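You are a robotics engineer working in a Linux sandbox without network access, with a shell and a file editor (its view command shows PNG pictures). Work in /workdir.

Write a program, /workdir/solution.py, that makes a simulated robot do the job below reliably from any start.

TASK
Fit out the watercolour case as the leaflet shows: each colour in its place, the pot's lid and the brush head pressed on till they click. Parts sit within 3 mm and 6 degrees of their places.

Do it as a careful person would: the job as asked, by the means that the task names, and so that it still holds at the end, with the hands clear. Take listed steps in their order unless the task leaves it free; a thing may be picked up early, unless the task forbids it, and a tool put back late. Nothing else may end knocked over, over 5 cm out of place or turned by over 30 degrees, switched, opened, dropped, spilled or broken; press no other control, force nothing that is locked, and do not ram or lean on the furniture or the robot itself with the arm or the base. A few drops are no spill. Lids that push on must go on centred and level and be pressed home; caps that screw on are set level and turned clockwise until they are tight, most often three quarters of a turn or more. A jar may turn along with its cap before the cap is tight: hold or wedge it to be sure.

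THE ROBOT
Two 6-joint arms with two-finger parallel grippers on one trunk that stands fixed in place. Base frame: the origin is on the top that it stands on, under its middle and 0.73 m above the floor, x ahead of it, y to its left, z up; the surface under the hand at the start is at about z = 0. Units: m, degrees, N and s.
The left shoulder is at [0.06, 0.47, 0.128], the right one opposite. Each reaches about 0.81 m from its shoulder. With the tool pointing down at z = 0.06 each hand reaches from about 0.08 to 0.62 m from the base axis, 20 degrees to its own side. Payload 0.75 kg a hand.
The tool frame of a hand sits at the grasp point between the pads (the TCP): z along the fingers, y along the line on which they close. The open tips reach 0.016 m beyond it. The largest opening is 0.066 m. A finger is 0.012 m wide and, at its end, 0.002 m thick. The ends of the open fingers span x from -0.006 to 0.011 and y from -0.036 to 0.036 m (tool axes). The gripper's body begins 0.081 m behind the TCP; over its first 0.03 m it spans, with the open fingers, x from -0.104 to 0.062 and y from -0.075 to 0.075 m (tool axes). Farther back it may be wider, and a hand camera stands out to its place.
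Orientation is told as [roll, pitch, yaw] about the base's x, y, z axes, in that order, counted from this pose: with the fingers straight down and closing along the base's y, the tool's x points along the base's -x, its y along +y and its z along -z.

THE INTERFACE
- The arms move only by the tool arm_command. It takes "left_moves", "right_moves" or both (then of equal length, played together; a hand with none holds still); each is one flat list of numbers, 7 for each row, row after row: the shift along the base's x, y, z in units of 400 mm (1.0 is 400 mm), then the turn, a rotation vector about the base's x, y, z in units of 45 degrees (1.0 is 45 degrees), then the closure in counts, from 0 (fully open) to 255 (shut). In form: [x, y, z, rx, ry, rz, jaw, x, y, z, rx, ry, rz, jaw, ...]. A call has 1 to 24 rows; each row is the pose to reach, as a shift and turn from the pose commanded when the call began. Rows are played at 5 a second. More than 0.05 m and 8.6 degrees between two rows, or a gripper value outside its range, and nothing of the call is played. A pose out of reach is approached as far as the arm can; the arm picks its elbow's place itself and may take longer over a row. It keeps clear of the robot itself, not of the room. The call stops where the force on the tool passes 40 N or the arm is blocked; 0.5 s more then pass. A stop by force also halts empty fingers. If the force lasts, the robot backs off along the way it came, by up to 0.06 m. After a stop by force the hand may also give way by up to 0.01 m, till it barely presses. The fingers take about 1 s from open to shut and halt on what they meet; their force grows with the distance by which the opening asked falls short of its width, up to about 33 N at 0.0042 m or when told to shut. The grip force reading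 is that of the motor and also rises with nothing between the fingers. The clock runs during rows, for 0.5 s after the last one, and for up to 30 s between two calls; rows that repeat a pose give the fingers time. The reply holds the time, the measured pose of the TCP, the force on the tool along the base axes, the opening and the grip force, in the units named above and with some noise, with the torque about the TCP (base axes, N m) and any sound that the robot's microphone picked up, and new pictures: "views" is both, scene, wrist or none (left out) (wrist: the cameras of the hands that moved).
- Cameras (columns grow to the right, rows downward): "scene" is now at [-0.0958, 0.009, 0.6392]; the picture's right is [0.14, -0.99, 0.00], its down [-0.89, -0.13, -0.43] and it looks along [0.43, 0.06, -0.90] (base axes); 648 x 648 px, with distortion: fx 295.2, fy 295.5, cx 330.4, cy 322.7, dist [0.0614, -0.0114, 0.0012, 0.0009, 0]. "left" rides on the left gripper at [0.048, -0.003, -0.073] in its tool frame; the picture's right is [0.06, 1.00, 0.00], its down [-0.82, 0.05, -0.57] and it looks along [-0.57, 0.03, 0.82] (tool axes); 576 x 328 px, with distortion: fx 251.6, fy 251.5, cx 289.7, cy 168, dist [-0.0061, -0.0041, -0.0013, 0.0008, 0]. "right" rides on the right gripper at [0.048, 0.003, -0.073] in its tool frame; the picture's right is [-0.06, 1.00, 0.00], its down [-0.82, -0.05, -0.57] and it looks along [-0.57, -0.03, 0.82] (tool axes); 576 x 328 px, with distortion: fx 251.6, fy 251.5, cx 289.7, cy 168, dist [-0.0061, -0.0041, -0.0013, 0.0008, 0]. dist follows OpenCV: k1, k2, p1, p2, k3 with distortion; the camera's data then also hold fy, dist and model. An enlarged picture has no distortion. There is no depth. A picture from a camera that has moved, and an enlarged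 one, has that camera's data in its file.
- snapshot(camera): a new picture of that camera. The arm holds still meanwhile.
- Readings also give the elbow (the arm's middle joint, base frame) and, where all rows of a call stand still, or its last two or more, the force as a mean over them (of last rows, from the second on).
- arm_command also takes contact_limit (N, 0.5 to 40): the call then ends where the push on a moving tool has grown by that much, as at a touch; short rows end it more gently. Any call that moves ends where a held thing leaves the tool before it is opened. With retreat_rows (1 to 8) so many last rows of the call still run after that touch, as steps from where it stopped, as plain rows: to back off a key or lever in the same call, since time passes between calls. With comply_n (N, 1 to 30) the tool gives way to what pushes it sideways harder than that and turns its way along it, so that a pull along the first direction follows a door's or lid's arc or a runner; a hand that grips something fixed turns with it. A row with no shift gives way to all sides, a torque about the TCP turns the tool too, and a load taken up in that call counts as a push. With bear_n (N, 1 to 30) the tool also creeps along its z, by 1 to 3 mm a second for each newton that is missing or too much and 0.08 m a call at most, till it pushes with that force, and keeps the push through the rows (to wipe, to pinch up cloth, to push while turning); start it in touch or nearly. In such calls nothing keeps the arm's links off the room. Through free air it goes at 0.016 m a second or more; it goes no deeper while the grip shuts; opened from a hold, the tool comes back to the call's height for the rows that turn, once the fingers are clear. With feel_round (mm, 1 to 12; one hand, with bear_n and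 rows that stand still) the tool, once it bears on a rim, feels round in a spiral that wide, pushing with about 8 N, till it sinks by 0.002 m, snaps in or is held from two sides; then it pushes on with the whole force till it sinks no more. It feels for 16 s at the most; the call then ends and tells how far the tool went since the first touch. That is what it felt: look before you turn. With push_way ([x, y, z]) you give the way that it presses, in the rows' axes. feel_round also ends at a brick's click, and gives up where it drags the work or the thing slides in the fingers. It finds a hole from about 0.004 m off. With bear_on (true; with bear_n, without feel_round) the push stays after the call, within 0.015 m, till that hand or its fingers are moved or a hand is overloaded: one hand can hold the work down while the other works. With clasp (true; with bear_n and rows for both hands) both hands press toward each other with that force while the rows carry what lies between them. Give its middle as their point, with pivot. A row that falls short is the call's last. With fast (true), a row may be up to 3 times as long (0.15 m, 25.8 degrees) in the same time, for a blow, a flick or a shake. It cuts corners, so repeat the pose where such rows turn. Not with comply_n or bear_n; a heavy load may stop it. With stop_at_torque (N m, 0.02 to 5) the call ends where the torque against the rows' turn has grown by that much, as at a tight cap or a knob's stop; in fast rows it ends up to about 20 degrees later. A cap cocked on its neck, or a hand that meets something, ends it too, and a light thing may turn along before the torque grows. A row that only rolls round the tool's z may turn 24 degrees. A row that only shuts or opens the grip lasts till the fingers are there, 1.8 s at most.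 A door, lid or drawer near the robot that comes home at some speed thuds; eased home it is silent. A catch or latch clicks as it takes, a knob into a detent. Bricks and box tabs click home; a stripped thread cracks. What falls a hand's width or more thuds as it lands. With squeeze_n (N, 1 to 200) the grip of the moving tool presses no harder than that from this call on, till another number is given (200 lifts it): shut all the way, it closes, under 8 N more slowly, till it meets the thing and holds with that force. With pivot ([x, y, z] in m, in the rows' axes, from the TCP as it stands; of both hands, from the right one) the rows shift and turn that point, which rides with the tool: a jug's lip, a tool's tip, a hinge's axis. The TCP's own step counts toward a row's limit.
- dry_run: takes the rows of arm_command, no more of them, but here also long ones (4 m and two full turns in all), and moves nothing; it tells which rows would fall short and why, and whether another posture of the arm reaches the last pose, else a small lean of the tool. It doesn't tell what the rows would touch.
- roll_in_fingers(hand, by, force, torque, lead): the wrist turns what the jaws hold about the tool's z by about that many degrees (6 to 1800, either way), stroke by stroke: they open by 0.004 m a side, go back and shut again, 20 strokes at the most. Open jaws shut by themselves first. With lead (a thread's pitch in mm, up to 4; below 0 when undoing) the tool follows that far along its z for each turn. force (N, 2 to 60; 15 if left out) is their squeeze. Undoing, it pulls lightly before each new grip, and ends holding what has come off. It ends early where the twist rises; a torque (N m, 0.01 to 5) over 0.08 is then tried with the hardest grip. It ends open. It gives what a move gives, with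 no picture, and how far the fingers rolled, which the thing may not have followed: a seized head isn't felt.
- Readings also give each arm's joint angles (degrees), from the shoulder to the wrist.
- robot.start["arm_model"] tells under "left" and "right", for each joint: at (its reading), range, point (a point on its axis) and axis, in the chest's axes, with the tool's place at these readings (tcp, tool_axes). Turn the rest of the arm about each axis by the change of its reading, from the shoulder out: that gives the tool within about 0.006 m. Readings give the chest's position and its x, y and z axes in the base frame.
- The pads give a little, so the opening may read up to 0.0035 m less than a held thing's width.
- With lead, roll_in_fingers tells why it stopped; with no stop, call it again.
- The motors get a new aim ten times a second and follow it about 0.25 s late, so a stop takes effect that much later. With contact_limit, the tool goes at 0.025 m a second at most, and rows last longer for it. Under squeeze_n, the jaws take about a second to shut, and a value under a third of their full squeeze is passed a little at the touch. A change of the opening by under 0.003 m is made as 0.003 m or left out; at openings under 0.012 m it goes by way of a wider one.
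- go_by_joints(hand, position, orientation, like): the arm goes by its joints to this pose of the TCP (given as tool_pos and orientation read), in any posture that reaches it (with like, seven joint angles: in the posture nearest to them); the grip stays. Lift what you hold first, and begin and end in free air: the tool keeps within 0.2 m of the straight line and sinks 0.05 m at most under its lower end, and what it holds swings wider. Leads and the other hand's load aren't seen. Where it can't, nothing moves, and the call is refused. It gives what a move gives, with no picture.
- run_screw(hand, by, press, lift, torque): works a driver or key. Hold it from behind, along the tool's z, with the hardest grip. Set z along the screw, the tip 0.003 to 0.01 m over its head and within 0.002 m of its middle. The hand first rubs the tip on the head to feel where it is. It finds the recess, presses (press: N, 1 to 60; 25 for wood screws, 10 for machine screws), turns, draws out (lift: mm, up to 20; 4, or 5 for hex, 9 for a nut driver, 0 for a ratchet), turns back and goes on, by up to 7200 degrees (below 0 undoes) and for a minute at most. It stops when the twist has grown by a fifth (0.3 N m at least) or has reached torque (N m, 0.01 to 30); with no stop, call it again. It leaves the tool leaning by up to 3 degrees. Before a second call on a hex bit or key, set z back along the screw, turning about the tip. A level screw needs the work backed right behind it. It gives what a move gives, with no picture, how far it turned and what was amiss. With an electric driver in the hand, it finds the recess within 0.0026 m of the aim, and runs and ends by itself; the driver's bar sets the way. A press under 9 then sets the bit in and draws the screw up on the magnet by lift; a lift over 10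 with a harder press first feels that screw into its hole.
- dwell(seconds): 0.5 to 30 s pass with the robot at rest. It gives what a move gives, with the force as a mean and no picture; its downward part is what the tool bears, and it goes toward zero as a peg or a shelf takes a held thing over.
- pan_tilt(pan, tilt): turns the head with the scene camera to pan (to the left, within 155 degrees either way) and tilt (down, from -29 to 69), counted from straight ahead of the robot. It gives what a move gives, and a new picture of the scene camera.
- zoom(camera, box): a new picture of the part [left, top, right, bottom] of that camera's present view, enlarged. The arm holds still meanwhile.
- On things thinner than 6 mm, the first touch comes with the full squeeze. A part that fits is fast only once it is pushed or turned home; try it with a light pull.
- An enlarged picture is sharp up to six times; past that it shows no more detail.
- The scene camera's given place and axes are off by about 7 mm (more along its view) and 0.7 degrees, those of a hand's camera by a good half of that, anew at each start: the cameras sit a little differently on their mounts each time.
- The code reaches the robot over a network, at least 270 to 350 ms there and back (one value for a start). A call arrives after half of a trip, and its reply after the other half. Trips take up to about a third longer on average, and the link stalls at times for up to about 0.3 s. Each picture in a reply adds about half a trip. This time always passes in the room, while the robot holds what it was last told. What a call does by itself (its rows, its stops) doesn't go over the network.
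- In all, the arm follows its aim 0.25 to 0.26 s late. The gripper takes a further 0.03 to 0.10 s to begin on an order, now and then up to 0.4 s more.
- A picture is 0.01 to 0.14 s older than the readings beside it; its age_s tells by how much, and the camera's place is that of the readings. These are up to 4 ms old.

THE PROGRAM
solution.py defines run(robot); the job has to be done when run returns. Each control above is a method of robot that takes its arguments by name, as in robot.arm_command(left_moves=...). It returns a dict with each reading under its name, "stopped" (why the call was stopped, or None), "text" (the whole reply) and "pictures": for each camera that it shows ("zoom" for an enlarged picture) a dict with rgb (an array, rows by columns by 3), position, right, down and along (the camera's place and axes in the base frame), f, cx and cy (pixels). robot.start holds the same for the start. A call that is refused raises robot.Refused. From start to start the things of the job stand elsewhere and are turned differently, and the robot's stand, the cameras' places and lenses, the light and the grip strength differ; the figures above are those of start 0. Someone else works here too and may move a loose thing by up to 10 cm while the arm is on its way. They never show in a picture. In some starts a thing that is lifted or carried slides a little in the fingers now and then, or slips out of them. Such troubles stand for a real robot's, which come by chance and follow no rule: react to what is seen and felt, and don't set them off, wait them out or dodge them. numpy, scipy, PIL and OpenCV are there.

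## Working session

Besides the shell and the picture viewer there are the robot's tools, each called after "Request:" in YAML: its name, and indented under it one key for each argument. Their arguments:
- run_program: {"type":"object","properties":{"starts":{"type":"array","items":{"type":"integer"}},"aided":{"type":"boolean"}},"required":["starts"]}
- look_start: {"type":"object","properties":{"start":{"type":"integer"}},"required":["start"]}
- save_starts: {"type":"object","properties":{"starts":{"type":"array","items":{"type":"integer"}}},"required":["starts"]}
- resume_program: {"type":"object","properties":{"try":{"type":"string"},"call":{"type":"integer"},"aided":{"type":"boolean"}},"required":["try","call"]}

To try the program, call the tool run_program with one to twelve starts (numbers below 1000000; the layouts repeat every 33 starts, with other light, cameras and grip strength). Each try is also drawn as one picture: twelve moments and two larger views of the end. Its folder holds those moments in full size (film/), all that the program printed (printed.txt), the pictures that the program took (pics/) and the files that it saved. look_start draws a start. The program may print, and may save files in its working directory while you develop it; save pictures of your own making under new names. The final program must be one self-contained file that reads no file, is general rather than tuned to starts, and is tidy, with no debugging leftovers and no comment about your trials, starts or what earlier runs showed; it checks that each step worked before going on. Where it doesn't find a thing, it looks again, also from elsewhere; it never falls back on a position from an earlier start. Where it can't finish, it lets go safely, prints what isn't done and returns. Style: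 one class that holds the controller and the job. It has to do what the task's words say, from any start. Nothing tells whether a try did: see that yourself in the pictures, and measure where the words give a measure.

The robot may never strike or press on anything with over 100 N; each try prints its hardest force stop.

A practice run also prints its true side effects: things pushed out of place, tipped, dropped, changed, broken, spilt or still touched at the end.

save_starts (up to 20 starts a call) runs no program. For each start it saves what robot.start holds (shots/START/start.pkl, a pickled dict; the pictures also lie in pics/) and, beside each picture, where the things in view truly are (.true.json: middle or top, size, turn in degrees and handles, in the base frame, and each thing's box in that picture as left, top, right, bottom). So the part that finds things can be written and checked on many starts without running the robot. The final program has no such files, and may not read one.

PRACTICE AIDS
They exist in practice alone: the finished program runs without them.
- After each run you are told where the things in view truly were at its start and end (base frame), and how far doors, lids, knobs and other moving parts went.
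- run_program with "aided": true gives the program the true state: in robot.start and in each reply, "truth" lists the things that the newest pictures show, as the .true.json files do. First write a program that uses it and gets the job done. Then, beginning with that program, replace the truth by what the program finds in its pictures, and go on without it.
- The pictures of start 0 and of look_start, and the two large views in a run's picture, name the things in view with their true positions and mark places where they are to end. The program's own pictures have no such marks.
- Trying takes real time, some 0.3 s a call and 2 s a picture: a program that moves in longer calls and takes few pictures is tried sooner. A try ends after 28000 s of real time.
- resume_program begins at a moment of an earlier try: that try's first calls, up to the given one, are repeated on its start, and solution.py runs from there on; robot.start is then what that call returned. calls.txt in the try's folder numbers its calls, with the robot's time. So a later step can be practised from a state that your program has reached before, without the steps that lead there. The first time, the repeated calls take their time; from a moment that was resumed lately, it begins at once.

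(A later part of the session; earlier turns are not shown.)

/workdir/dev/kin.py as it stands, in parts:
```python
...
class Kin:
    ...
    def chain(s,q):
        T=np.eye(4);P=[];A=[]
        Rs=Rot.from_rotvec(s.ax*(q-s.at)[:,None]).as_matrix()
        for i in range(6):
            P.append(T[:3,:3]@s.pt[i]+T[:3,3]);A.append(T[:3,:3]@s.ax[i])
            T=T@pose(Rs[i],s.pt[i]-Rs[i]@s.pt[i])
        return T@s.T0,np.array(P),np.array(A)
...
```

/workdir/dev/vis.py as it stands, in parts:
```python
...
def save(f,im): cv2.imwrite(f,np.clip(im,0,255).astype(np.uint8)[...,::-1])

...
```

View /workdir/start0/pics/000_scene.png

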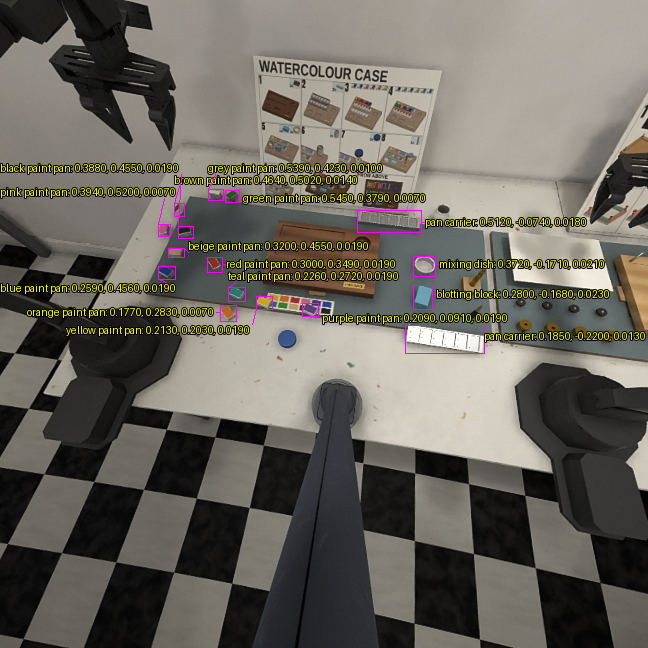

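```bash
cd /workdir; ls runs/003_start0/pics | head -40; ls runs/007_start0/pics | wc -l; cat shots/0/pics/*scene.true.json | head -60; cat dev/partfit.py; cat dev/partfit2.py; cat dev/scenefit.py; cat dev/body.py
```

```text
000_left.json
000_left.png
000_right.json
000_right.png
000_scene.json
000_scene.png
001_zoom.json
001_zoom.png
002_zoom.json
002_zoom.png
003_zoom.json
003_zoom.png
004_zoom.json
004_zoom.png
005_zoom.json
005_zoom.png
006_zoom.json
006_zoom.png
007_zoom.json
007_zoom.png
008_zoom.json
008_zoom.png
009_zoom.json
009_zoom.png
010_right.json
010_right.png
50
{"time_s": 0.0, "things": [{"name": "pan carrier", "centre": [0.512, -0.074, 0.018], "size": [0.166, 0.038, 0.012], "yaw": -91.0, "tilt": 0, "foot_top_z": [0.012, 0.024], "box": [357, 210, 421, 232]}, {"name": "pan carrier", "centre": [0.185, -0.22, 0.013], "size": [0.166, 0.038, 0.012], "yaw": -91.0, "tilt": 21, "foot_top_z": [0.0, 0.025], "box": [405, 325, 484, 353]}, {"name": "yellow paint pan", "centre": [0.213, 0.203, 0.019], "size": [0.02, 0.031, 0.014], "yaw": 167.0, "tilt": 0, "foot_top_z": [0.012, 0.026], "box": [256, 296, 272, 309]}, {"name": "orange paint pan", "centre": [0.177, 0.283, 0.007], "size": [0.02, 0.031, 0.014], "yaw": 138.0, "tilt": 0, "foot_top_z": [0.0, 0.014], "box": [220, 305, 236, 321]}, {"name": "red paint pan", "centre": [0.3, 0.349, 0.019], "size": [0.02, 0.031, 0.014], "yaw": -46.0, "tilt": 0, "foot_top_z": [0.012, 0.026], "box": [207, 257, 222, 272]}, {"name": "pink paint pan", "centre": [0.394, 0.52, 0.007], "size": [0.02, 0.031, 0.014], "yaw": -74.0, "tilt": 0, "foot_top_z": [0.0, 0.014], "box": [158, 224, 170, 236]}, {"name": "purple paint pan", "centre": [0.209, 0.091, 0.019], "size": [0.02, 0.031, 0.014], "yaw": 162.0, "tilt": 0, "foot_top_z": [0.012, 0.026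], "box": [302, 303, 318, 316]}, {"name": "blue paint pan", "centre": [0.259, 0.456, 0.019], "size": [0.02, 0.031, 0.014], "yaw": -21.0, "tilt": 0, "foot_top_z": [0.012, 0.026], "box": [158, 266, 175, 279]}, {"name": "teal paint pan", "centre": [0.226, 0.272, 0.019], "size": [0.02, 0.031, 0.014], "yaw": 163.0, "tilt": 0, "foot_top_z": [0.012, 0.026], "box": [228, 287, 245, 301]}, {"name": "green paint pan", "centre": [0.545, 0.379, 0.007], "size": [0.02, 0.031, 0.014], "yaw": 55.0, "tilt": 0, "foot_top_z": [0.0, 0.014], "box": [225, 190, 239, 202]}, {"name": "beige paint pan", "centre": [0.32, 0.455, 0.019], "size": [0.02, 0.031, 0.014], "yaw": 7.0, "tilt": 0, "foot_top_z": [0.012, 0.026], "box": [168, 248, 184, 257]}, {"name": "brown paint pan", "centre": [0.464, 0.502, 0.014], "size": [0.02, 0.031, 0.014], "yaw": -58.0, "tilt": 33, "foot_top_z": [-0.001, 0.028], "box": [174, 203, 184, 216]}, {"name": "grey paint pan", "centre": [0.539, 0.423, 0.01], "size": [0.02, 0.031, 0.014], "yaw": 154.0, "tilt": 90, "foot_top_z": [0.0, 0.02], "box": [208, 189, 223, 200]}, {"name": "black paint pan", "centre": [0.388, 0.455, 0.019], "size": [0.02, 0.031, 0.014], "yaw": 28.0, "tilt": 0, "foot_top_z": [0.012, 0.026], "box": [178, 226, 193, 238]}, {"name": "mixing dish", "centre": [0.372, -0.171, 0.021], "size": [0.05, 0.05, 0.018], "yaw": 10.0, "tilt": 0, "foot_top_z": [0.012, 0.03], "box": [413, 256, 435, 276]}, {"name": "blotting block", "centre": [0.28, -0.168, 0.023], "size": [0.05, 0.032, 0.022], "yaw": 167.0, "tilt": 0, "foot_top_z": [0.012, 0.034], "box": [413, 285, 432, 309]}]}import pickle,sys
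from shp import *
from scipy.optimize import least_squares
d=pickle.load(open('../runs/007_start0/log.pkl','rb'));cal=pickle.load(open('cal1.pkl','rb'))
d6=pickle.load(open('../runs/006_start0/log.pkl','rb'))
import json,glob
from PIL import Image
def sv(i,run='003'):
    p=json.load(open(f'../runs/{run}_start0/pics/{i:03d}_zoom.json'));p['rgb']=np.array(Image.open(f'../runs/{run}_start0/pics/{i:03d}_zoom.png').convert('RGB'));v=view(p);v['T']=cal['scene'];v['sc']=1;return v
def views(tag):
    out=[]
    for e in d['log']:
        if 'zoom' in e and e['tag']==tag:
            v=view(e['zoom']);K=Kin(d['start'],e['h']);c=cal[e['h']];v['T']=c['B']@K.fk(K.ik(read(e['r'],e['h']),joints(e['r'],e['h']))+c['dq'])@c['X'];v['mask']=cv2.dilate(cv2.morphologyEx((v['img'].max(2)<(62 if tag!='head' else 0)).astype(np.uint8),cv2.MORPH_OPEN,np.ones((15,15)))*(tag not in('pot','lid')),np.ones((9,9)));out.append(v)
    return out
def pfit(V,model,g0,fixed,p0,reaches=(6,6,5,5,4,4,3,3),tilt=False):
    names=[k for k in g0 if k not in fixed];g=dict(g0)
    x=np.r_[[g0[k] for k in names],np.zeros(5+3*len(V))];n=len(names)
    def unpack(x):
        G=type('G',(),{**g0,**dict(zip(names,x[:n]))})
        O=pose(rv(np.radians([x[n+3],x[n+4],0])*tilt)@rv([0,0,np.radians(p0[3]+x[n+2])]),np.array(p0[:3])+[x[n]/1000,x[n+1]/1000,0])
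        return mm(model(G)),[inv(O)@v['T']@twist(np.r_[x[n+5+3*i:n+8+3*i]/1000,0,0,0]) for i,v in enumerate(V)],O
    E,Ts,O=unpack(x)
    for i,(v,T) in enumerate(zip(V,Ts)):
        best=None
        for dz in np.arange(-6,6.1,1.5):
            T2=T@twist(np.r_[0,0,dz/1000,0,0,0])
            P,D,w=outline(E,T2[:3,3]);uv,nr=normals(v,P,D,T2);k=(w>0.2)&inside(v,uv);z=app(inv(T2),P)[:,2].mean();px=v['f']/z/1000
            sh=np.stack(np.meshgrid(np.arange(-5,5,.15),np.arange(-5,5,.15)),-1).reshape(-1,2)
            sc=support(v,uv[k]+sh[:,None]*px,nr[k],1.5,4).mean(1)
            if best is None or sc.max()>best[0]:best=(sc.max(),np.r_[-sh[sc.argmax()],dz])
        x[n+5+3*i:n+8+3*i]=best[1]
    for it,reach in enumerate(reaches):
        E,Ts,O=unpack(x);M=[]
        for v,T in zip(V,Ts):
            P,D,w=outline(E,T[:3,3]);uv,nr=normals(v,P,D,T);k=np.where((w>0.2)&inside(v,uv))[0]
            off,gs=find(v,uv[k],nr[k],reach,1.0);ok=gs>0;k=k[ok];M.append((k,uv[k]+nr[k]*off[ok,None],nr[k]))
        def res(x):
            E,Ts,O=unpack(x)
            return np.concatenate([((proj(v,outline(E,T[:3,3])[0][k],T)-uv)*nr).sum(1) for v,T,(k,uv,nr) in zip(V,Ts,M)]+[(x[:n]-[g0[k] for k in names])*(30 if it<2 else 0.05),x[n+5:]*np.repeat([5 if 'sc' in v else 0.5 for v in V],3),x[n+3:n+5]*.1])
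        s=least_squares(res,x,loss='soft_l1' if it<4 else 'cauchy',f_scale=reach/8,max_nfev=12);x=s.x
    E,Ts,O=unpack(x)
    print({k:round(float(a),2) for k,a in zip(names,x)},'pose',O[:3,3].round(4),x[n+2:n+5].round(1),'dv',x[n+5:].round(1),'res',np.median(np.abs(s.fun)).round(2))
    ims=[]
    for v,T in zip(V,Ts):
        P,D,w=outline(E,T[:3,3]);uv=proj(v,P[w>0],T);im=draw(v,uv,1,im=v['rgb'].copy())
        c=np.clip(uv.mean(0),[160,163],np.array(im.shape[1::-1])-[160,163]);ims.append(cv2.getRectSubPix(im,(320,326),tuple(map(float,c))))
    while len(ims)<5:ims.append(ims[0]*0)
    return np.hstack(ims[:5])
if __name__=='__main__':
    o=[]
    o.append(pfit(views('pan')+[sv(9)],lambda G:[box(G.w,G.l,0,G.h,(8,12,5),G.r),rect_((0,0,G.ph),G.pw,G.pl,8,12)],dict(w=20,l=31,h=13.5,r=1,ph=14,pw=17.6,pl=28.6),['ph'],[0.3,0.349,0.012,-46]))
    o.append(pfit(views('block')+[sv(6)],lambda G:[box(G.w,G.l,0,G.h,(12,8,5),G.r)],dict(w=50,l=32,h=22,r=2.5),['h'],[0.28,-0.168,0.012,167]))
    o.append(pfit(views('dish')+[sv(6)],lambda G:[ring((0,0,G.h),G.D,36,'top'),ring((0,0,G.h),G.d,36),ring((0,0,G.zb),G.Db,36,'foot'),ring((0,0,G.f),G.df,36,'floor'),limbs(0,G.D,G.h,G.D,4)],dict(h=18,D=50,d=44,zb=0,Db=49,f=3,df=43),['h','zb'],[0.372,-0.171,0.012,0]))
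    v=sv(3);p=hit(v,[(1296-1036)/.8,238/.8],0.014)[0];print(p)
    o.append(pfit(views('lid')+[v],lambda G:[ring((0,0,G.h-1),G.D-2,36,'top',r=1),ring((0,0,0),G.Db,36,'foot'),limbs(0,G.Db,G.h,G.Db,4)],dict(h=14,D=41,Db=42),[],[p[0],p[1],0,0]))
    save('/tmp/a.png',np.vstack(o))
from partfit import *
o=[]
def carrier(G):
    E=[box(G.L,G.W,0,G.h,(24,6,2))]
    for i in range(6):
        c=(i-2.5)*G.p
        E+=[rect_((c,0,G.h),G.cw,G.cl,4,6),rect_((c,0,G.h-G.dp),G.fw,G.fl,4,6,'floor')]
    return E
o.append(pfit(views('carrier')+[sv(5)],carrier,dict(L=166,W=38,h=12,p=26.5,cw=22.4,cl=33.4,dp=5,fw=21.6,fl=32.6),['h'],[0.512,-0.074,0.012,-91],reaches=(5,5,4,4,4,3,3,3)))
v=sv(1);p=hit(v,[242/.8,250/.8],0.055)[0];print(p)
def pot(G): return [ring((0,0,G.h),G.D,32,'top'),ring((0,0,G.h),G.d,32),ring((0,0,G.rb),G.B-2*G.rb,32,'foot',r=G.rb),limbs(3,G.B,35,G.B,8)]
o.append(pfit(views('pot')+[v],pot,dict(h=55,D=34,d=31,B=41,rb=2),[],[p[0],p[1],0,0],reaches=(12,10,8,6,5,4,3,3)))
v=sv(2);p=hit(v,[(730-518)/.8,190/.8],0.032)[0];print(p)
def handle(G): return [limbs(25,G.D,G.h,G.D,12),ring((0,0,G.h),G.D,20,'top'),limbs(G.h+1,G.d,G.t-1,G.d,3),ring((0,0,G.t-G.c),G.d,12,'top'),ring((0,0,G.t),G.d2,12),rect_((0,0,G.sh),G.s,G.s,6,6),rect_((0,0,0),G.s,G.s,6,6,'foot'),ring((0,0,G.sh),G.hd,16)]
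o.append(pfit(views('handle')+[v],handle,dict(D=11,h=82,d=5.3,t=91,c=1,d2=3.3,sh=20,s=40,hd=13),[],[p[0],p[1],0.012,0],reaches=(24,16,10,8,6,5,4,3,3)))
p=hit(v,[(722-518)/.8,399/.8],0.012)[0];print(p)
def head(G):
    pr=[(0,G.D),(G.z1,G.D),(G.z2,G.d2),(G.z2+6,G.d3),(G.z2+12,G.d4),(G.z2+18,G.d5),(G.h,0.6)]
    return [limbs(*a,*b,3) for a,b in zip(pr,pr[1:])]+[ring((0,0,0),G.D,20,'foot'),ring((0,0,G.z2),G.d2,12,'foot')]
o.append(pfit(views('head')+[v],head,dict(D=11,z1=18,z2=30,d2=7.5,d3=8,d4=7,d5=4,h=54),[],[p[0],p[1],0.012,0],reaches=(16,12,10,8,6,5,4,3,3)))
save('/tmp/a.png',np.vstack(o))
from partfit import *
def case_edges():
    E=[box(189,270,-22,0,(20,28,2))]
    for c,sx,sy,dp,nx,ny in[((60.5,38),39.6,167.6,4.7,6,20),((0.5,38),39.6,167.6,4.7,6,20),((-57.5,12),34,52,7,6,8)]:
        E+=[rect_(c+(0,),sx,sy,nx,ny),rect_(c+(-dp,),sx,sy,nx,ny,'floor')]
    for c,dd,dp in[((-57.5,88),51.4,6),((52.5,-92),43,11.7)]:E+=[ring(c+(0,),dd,24),ring(c+(-dp,),dd,24,'floor')]
    return E+[ring((-42.5,-92,0),12.2,12),rect_((-77.3,-85,0),14.2,50.2,3,8)]
V=[view(p) for p in d6['sc']]
T0=inv(cal['C'])@cal['scene']
def model(y): return mm(case_edges()+[rect_((y[0],y[1],y[5]),y[2],y[3],30,80)@np.eye(16)])
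x=np.r_[np.zeros(6),0,0,318,815,0,-22]
for reach in(6,4,3,2,2):
    E=model(x[6:]);T=T0@twist(x[:6]/1000);M=[]
    for v in V:
        P,D,w=outline(E,T[:3,3]);uv,nr=normals(v,P,D,T);k=np.where((w>0.2)&inside(v,uv))[0]
        off,gs=find(v,uv[k],nr[k],reach,1.0);ok=gs>0;k=k[ok];M.append((k,uv[k]+nr[k]*off[ok,None],nr[k]))
    def res(x):
        E=model(x[6:]);T=T0@twist(x[:6]/1000);P=E[:,:3].copy();P[-220:]=P[-220:]@rv([0,0,x[10]/1000]).T
        return np.concatenate([((proj(v,P[k],T)-uv)*nr).sum(1) for v,(k,uv,nr) in zip(V,M)]+[[(x[11]+22)*100]])
    s=least_squares(res,x,loss='cauchy',f_scale=reach/8);x=s.x
    print(x.round(2),np.median(np.abs(s.fun)))
T=cal['C']@T0@twist(x[:6]/1000)
print(T, V[0]['T'])
# pans vs truth
E=mm([rect_((0,0,14),17.8,28.8,8,12)])
R=[]
for t in d6['start']['truth']:
    if 'paint' in t['name'] and t['tilt']==0:
        O=pose(rv([0,0,np.radians(t['yaw'])]),[*t['centre'][:2],t['foot_top_z'][0]])
        for v in V:
            P=app(O,E[:,:3]);uv,nr=normals(v,P,E[:,3:6]@O[:3,:3].T,T)
            if inside(v,uv,10).all():
                sh=np.stack(np.meshgrid(np.arange(-12,12,.25),np.arange(-12,12,.25)),-1).reshape(-1,2)
                sc=support(v,uv+sh[:,None],nr,1.,20).mean(1);v['T']=T
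                p=hit(v,proj(v,O[:3,3]+[0,0,.014])+sh[sc.argmax()],O[2,3]+.014)[0]
                print(t['name'],O[:2,3],((p-O[:3,3])[:2]*1000).round(1));break
pickle.dump(T,open('scene0.pkl','wb'))
import pickle
from shp import *
cal=pickle.load(open('cal1.pkl','rb'));out=pickle.load(open('../runs/008_start0/log.pkl','rb'))
ims=[]
for k,(p,L,R) in enumerate(out):
    v=view(p);v['T']=cal['scene'] if k<5 else L@cal['left']['X']
    im=(255*(v['rgb']/255)**.6).astype(np.uint8)
    if k<2:
        g=np.arange(-100,101,20)/1000
        for z in np.arange(-220,21,20)/1000:
            P=np.c_[g,0*g,0*g+z] if k==1 else np.c_[0*g,g,0*g+z]
            draw(v,proj(v,app(L,P)),1,im=im,col=(255,0,0) if abs(z)<1e-6 else (0,255,0))
    if k in(2,5):
        for y in(-0.135,0.3):
            draw(v,proj(v,np.c_[0.54+np.arange(0,.4,.02)*np.sin(.26),np.full(20,y),np.arange(0,.4,.02)*np.cos(.26)]),1,im=im)
    c=np.zeros((648,648,3),np.uint8);c[:im.shape[0],:im.shape[1]]=im;ims.append(c)
save('/tmp/a.png',cv2.resize(np.vstack([np.hstack(ims[:3]),np.hstack(ims[3:])]),None,fx=.85,fy=.85,interpolation=cv2.INTER_AREA))
v=view(out[2][0]);v['T']=cal['scene']
bl,br=hit(v,[[58,522],[533,568]],0.0);print(bl,br)
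for uv,y in(([33,79],bl[1]),([629,125],br[1])):
    o=v['T'][:3,3];dd=hit(v,uv,0)[0]-o;print(o+dd*(y-o[1])/dd[1])
```

```bash
cd /workdir; python - <<'E'
import pickle,sys
sys.path.insert(0,'dev')
from vis import *
d=pickle.load(open('runs/006_start0/log.pkl','rb'))
ims=[p['rgb'] for p in d['sc']]
print([ (p['f'],p['cx'],p['cy']) for p in d['sc']])
save('/tmp/a.png',np.vstack([np.hstack(ims[:3]),np.hstack(ims[3:6])]))
E
```

```text
[(1534.5, 339.1, 673.0), (2738.5, 605.2, 994.0), (2408.0, 123.9, 791.6), (1209.9, 767.7, 577.2), (1136.0, -51.1, 504.8), (1746.5, 532.2, 398.9)]
```

View /tmp/a.png

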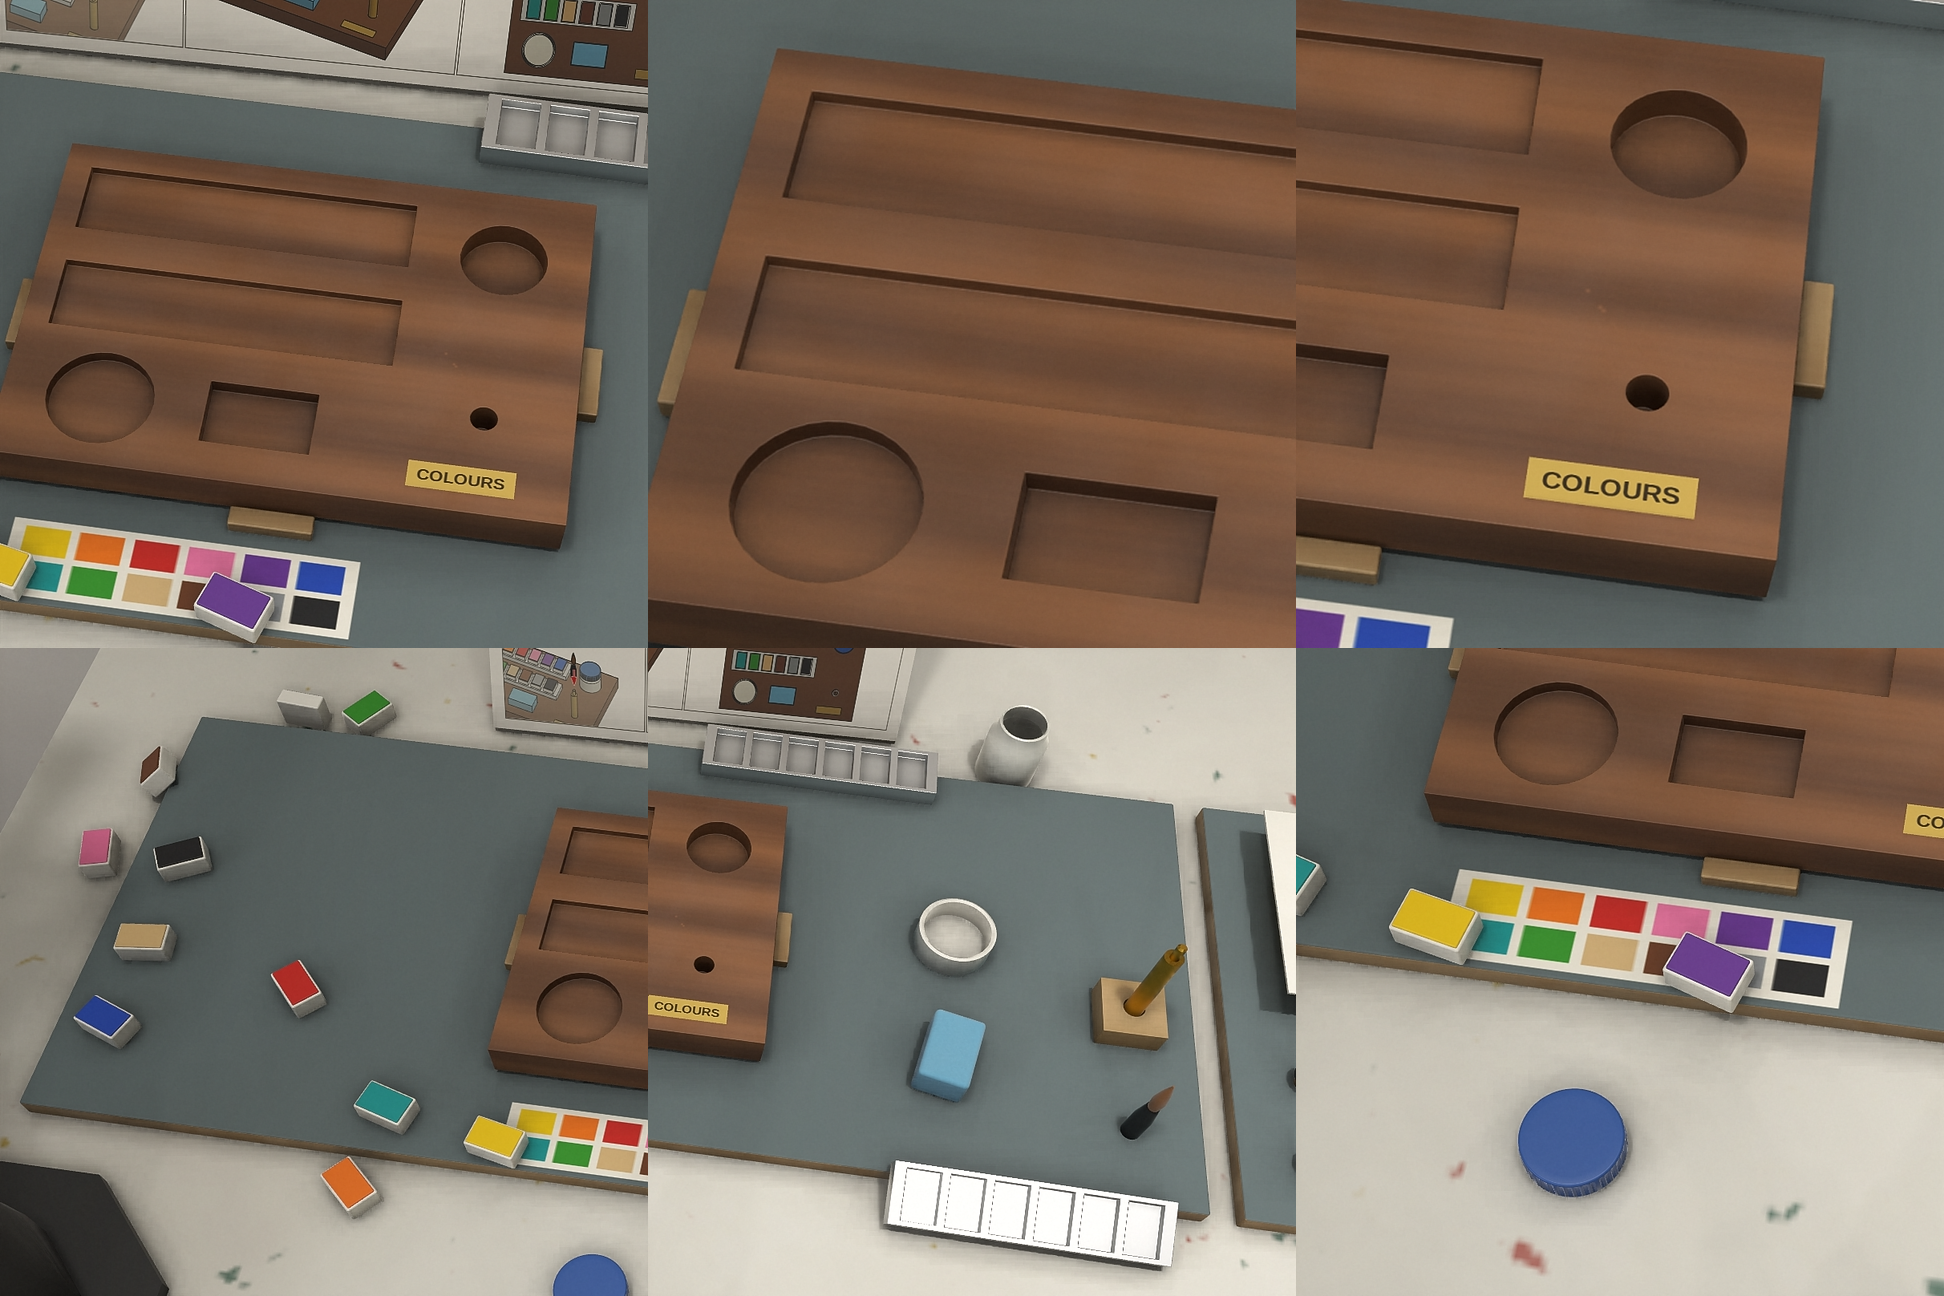

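```bash
cd /workdir; python - <<'E'
import pickle,sys
sys.path.insert(0,'dev')
from vis import *
np.set_printoptions(precision=4,suppress=True,linewidth=150)
for i in (0,5):
  s=pickle.load(open(f'shots/{i}/start.pkl','rb'))
  print(s.keys())
  for h in('left','right'):
    K=Kin(s,h);T,P,A=K.chain(np.zeros(6));print(h);print(T);print(np.c_[P,A,np.degrees(K.rng)])
d=pickle.load(open('runs/007_start0/log.pkl','rb'))
ims=[(255*(np.asarray(e['zoom']['rgb'])/255)**.5).astype(np.uint8) for e in d['log'] if 'zoom' in e and e['tag']=='finger']
print([(i.shape) for i in ims],[ (e['zoom']['f'],e['r'][e['h']+'_width']) for e in d['log'] if 'zoom' in e and e['tag']=='finger'])
ims2=[(255*(np.asarray(e['r']['pictures'][e['h']]['rgb'])/255)**.5).astype(np.uint8) for e in d['log'] if 'zoom' not in e and e['r'].get('pictures')]
print(len(ims2))
ims=[cv2.resize(i,(576,328)) for i in ims+ims2][:6]
while len(ims)<6:ims.append(ims[0]*0)
save('/tmp/a.png',np.vstack([np.hstack(ims[:3]),np.hstack(ims[3:6])]))
o=pickle.load(open('runs/008_start0/log.pkl','rb'))
save('/tmp/b.png',np.hstack([(255*(np.asarray(p[0]['rgb'])/255)**.5).astype(np.uint8) for p in o[:2]]))
E
```

```text
dict_keys(['stopped', 'text', 't', 'left_tool_pos', 'left_orientation', 'left_contact_force', 'left_moment', 'left_width', 'left_grip_force', 'left_joint angles', 'left_elbow', 'right_tool_pos', 'right_orientation', 'right_contact_force', 'right_moment', 'right_width', 'right_grip_force', 'right_joint angles', 'right_elbow', 'chest position', 'chest axes', 'head pan, tilt', 'pictures', 'arm_model'])
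left
[[ 1.      0.0009 -0.0007  0.1196]
 [-0.0009  1.      0.      0.4702]
 [ 0.0007 -0.      1.      0.9279]
 [ 0.      0.      0.      1.    ]]
[[   0.0601    0.4702    0.0801    0.        0.       -1.     -175.      175.    ]
 [   0.0601    0.4702    0.1281    0.        1.        0.     -104.       70.    ]
 [   0.1196    0.4702    0.4281    0.        1.        0.        2.      178.    ]
 [   0.1196    0.4702    0.6281    0.       -0.       -1.     -175.      175.    ]
 [   0.1196    0.4702    0.7281    0.0001    1.       -0.     -105.      126.    ]
 [   0.1197    0.4702    0.8329   -0.0001   -0.       -1.     -175.      175.    ]]
right
[[ 1.     -0.0008 -0.0007  0.1196]
 [ 0.0008  1.      0.     -0.4698]
 [ 0.0007 -0.      1.      0.9279]
 [ 0.      0.      0.      1.    ]]
[[   0.0601   -0.4698    0.0801    0.        0.        1.     -175.      175.    ]
 [   0.0601   -0.4698    0.1281   -0.        1.        0.     -104.       70.    ]
 [   0.1196   -0.4698    0.4281   -0.        1.       -0.        2.      178.    ]
 [   0.1196   -0.4698    0.6282    0.0001    0.        1.     -175.      175.    ]
 [   0.1196   -0.4698    0.7282    0.        1.        0.     -105.      126.    ]
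 [   0.1197   -0.4698    0.8329    0.0001   -0.        1.     -175.      175.    ]]
dict_keys(['stopped', 'text', 't', 'left_tool_pos', 'left_orientation', 'left_contact_force', 'left_moment', 'left_width', 'left_grip_force', 'left_joint angles', 'left_elbow', 'right_tool_pos', 'right_orientation', 'right_contact_force', 'right_moment', 'right_width', 'right_grip_force', 'right_joint angles', 'right_elbow', 'chest position', 'chest axes', 'head pan, tilt', 'pictures', 'arm_model'])
left
[[ 1.      0.0011 -0.0008  0.1195]
 [-0.0011  1.     -0.0001  0.4699]
 [ 0.0008  0.0001  1.      0.9276]
 [ 0.      0.      0.      1.    ]]
[[   0.0601    0.47      0.0799    0.        0.       -1.     -175.      175.    ]
 [   0.0601    0.47      0.1279    0.0002    1.        0.     -104.       70.    ]
 [   0.1197    0.47      0.4279    0.0002    1.       -0.        2.      178.    ]
 [   0.1197    0.47      0.6279    0.0001   -0.       -1.     -175.      175.    ]
 [   0.1196    0.47      0.7279    0.0002    1.        0.0001 -105.      126.    ]
 [   0.1196    0.4699    0.8326    0.        0.       -1.     -175.      175.    ]]
right
[[ 1.     -0.0006 -0.0009  0.1194]
 [ 0.0006  1.      0.     -0.47  ]
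 [ 0.0009 -0.      1.      0.9277]
 [ 0.      0.      0.      1.    ]]
[[   0.0599   -0.47      0.0799    0.        0.        1.     -175.      175.    ]
 [   0.0599   -0.47      0.1279    0.0001    1.        0.     -104.       70.    ]
 [   0.1194   -0.4701    0.4279    0.0001    1.        0.        2.      178.    ]
 [   0.1194   -0.47      0.628     0.        0.        1.     -175.      175.    ]
 [   0.1194   -0.47      0.728     0.0002    1.        0.     -105.      126.    ]
 [   0.1194   -0.47      0.8327   -0.0001    0.        1.     -175.      175.    ]]
[(326, 576, 3), (326, 576, 3), (326, 576, 3)] [(553.0, 0.0661), (553.0, 0.033), (553.0, 0.014)]
0
```

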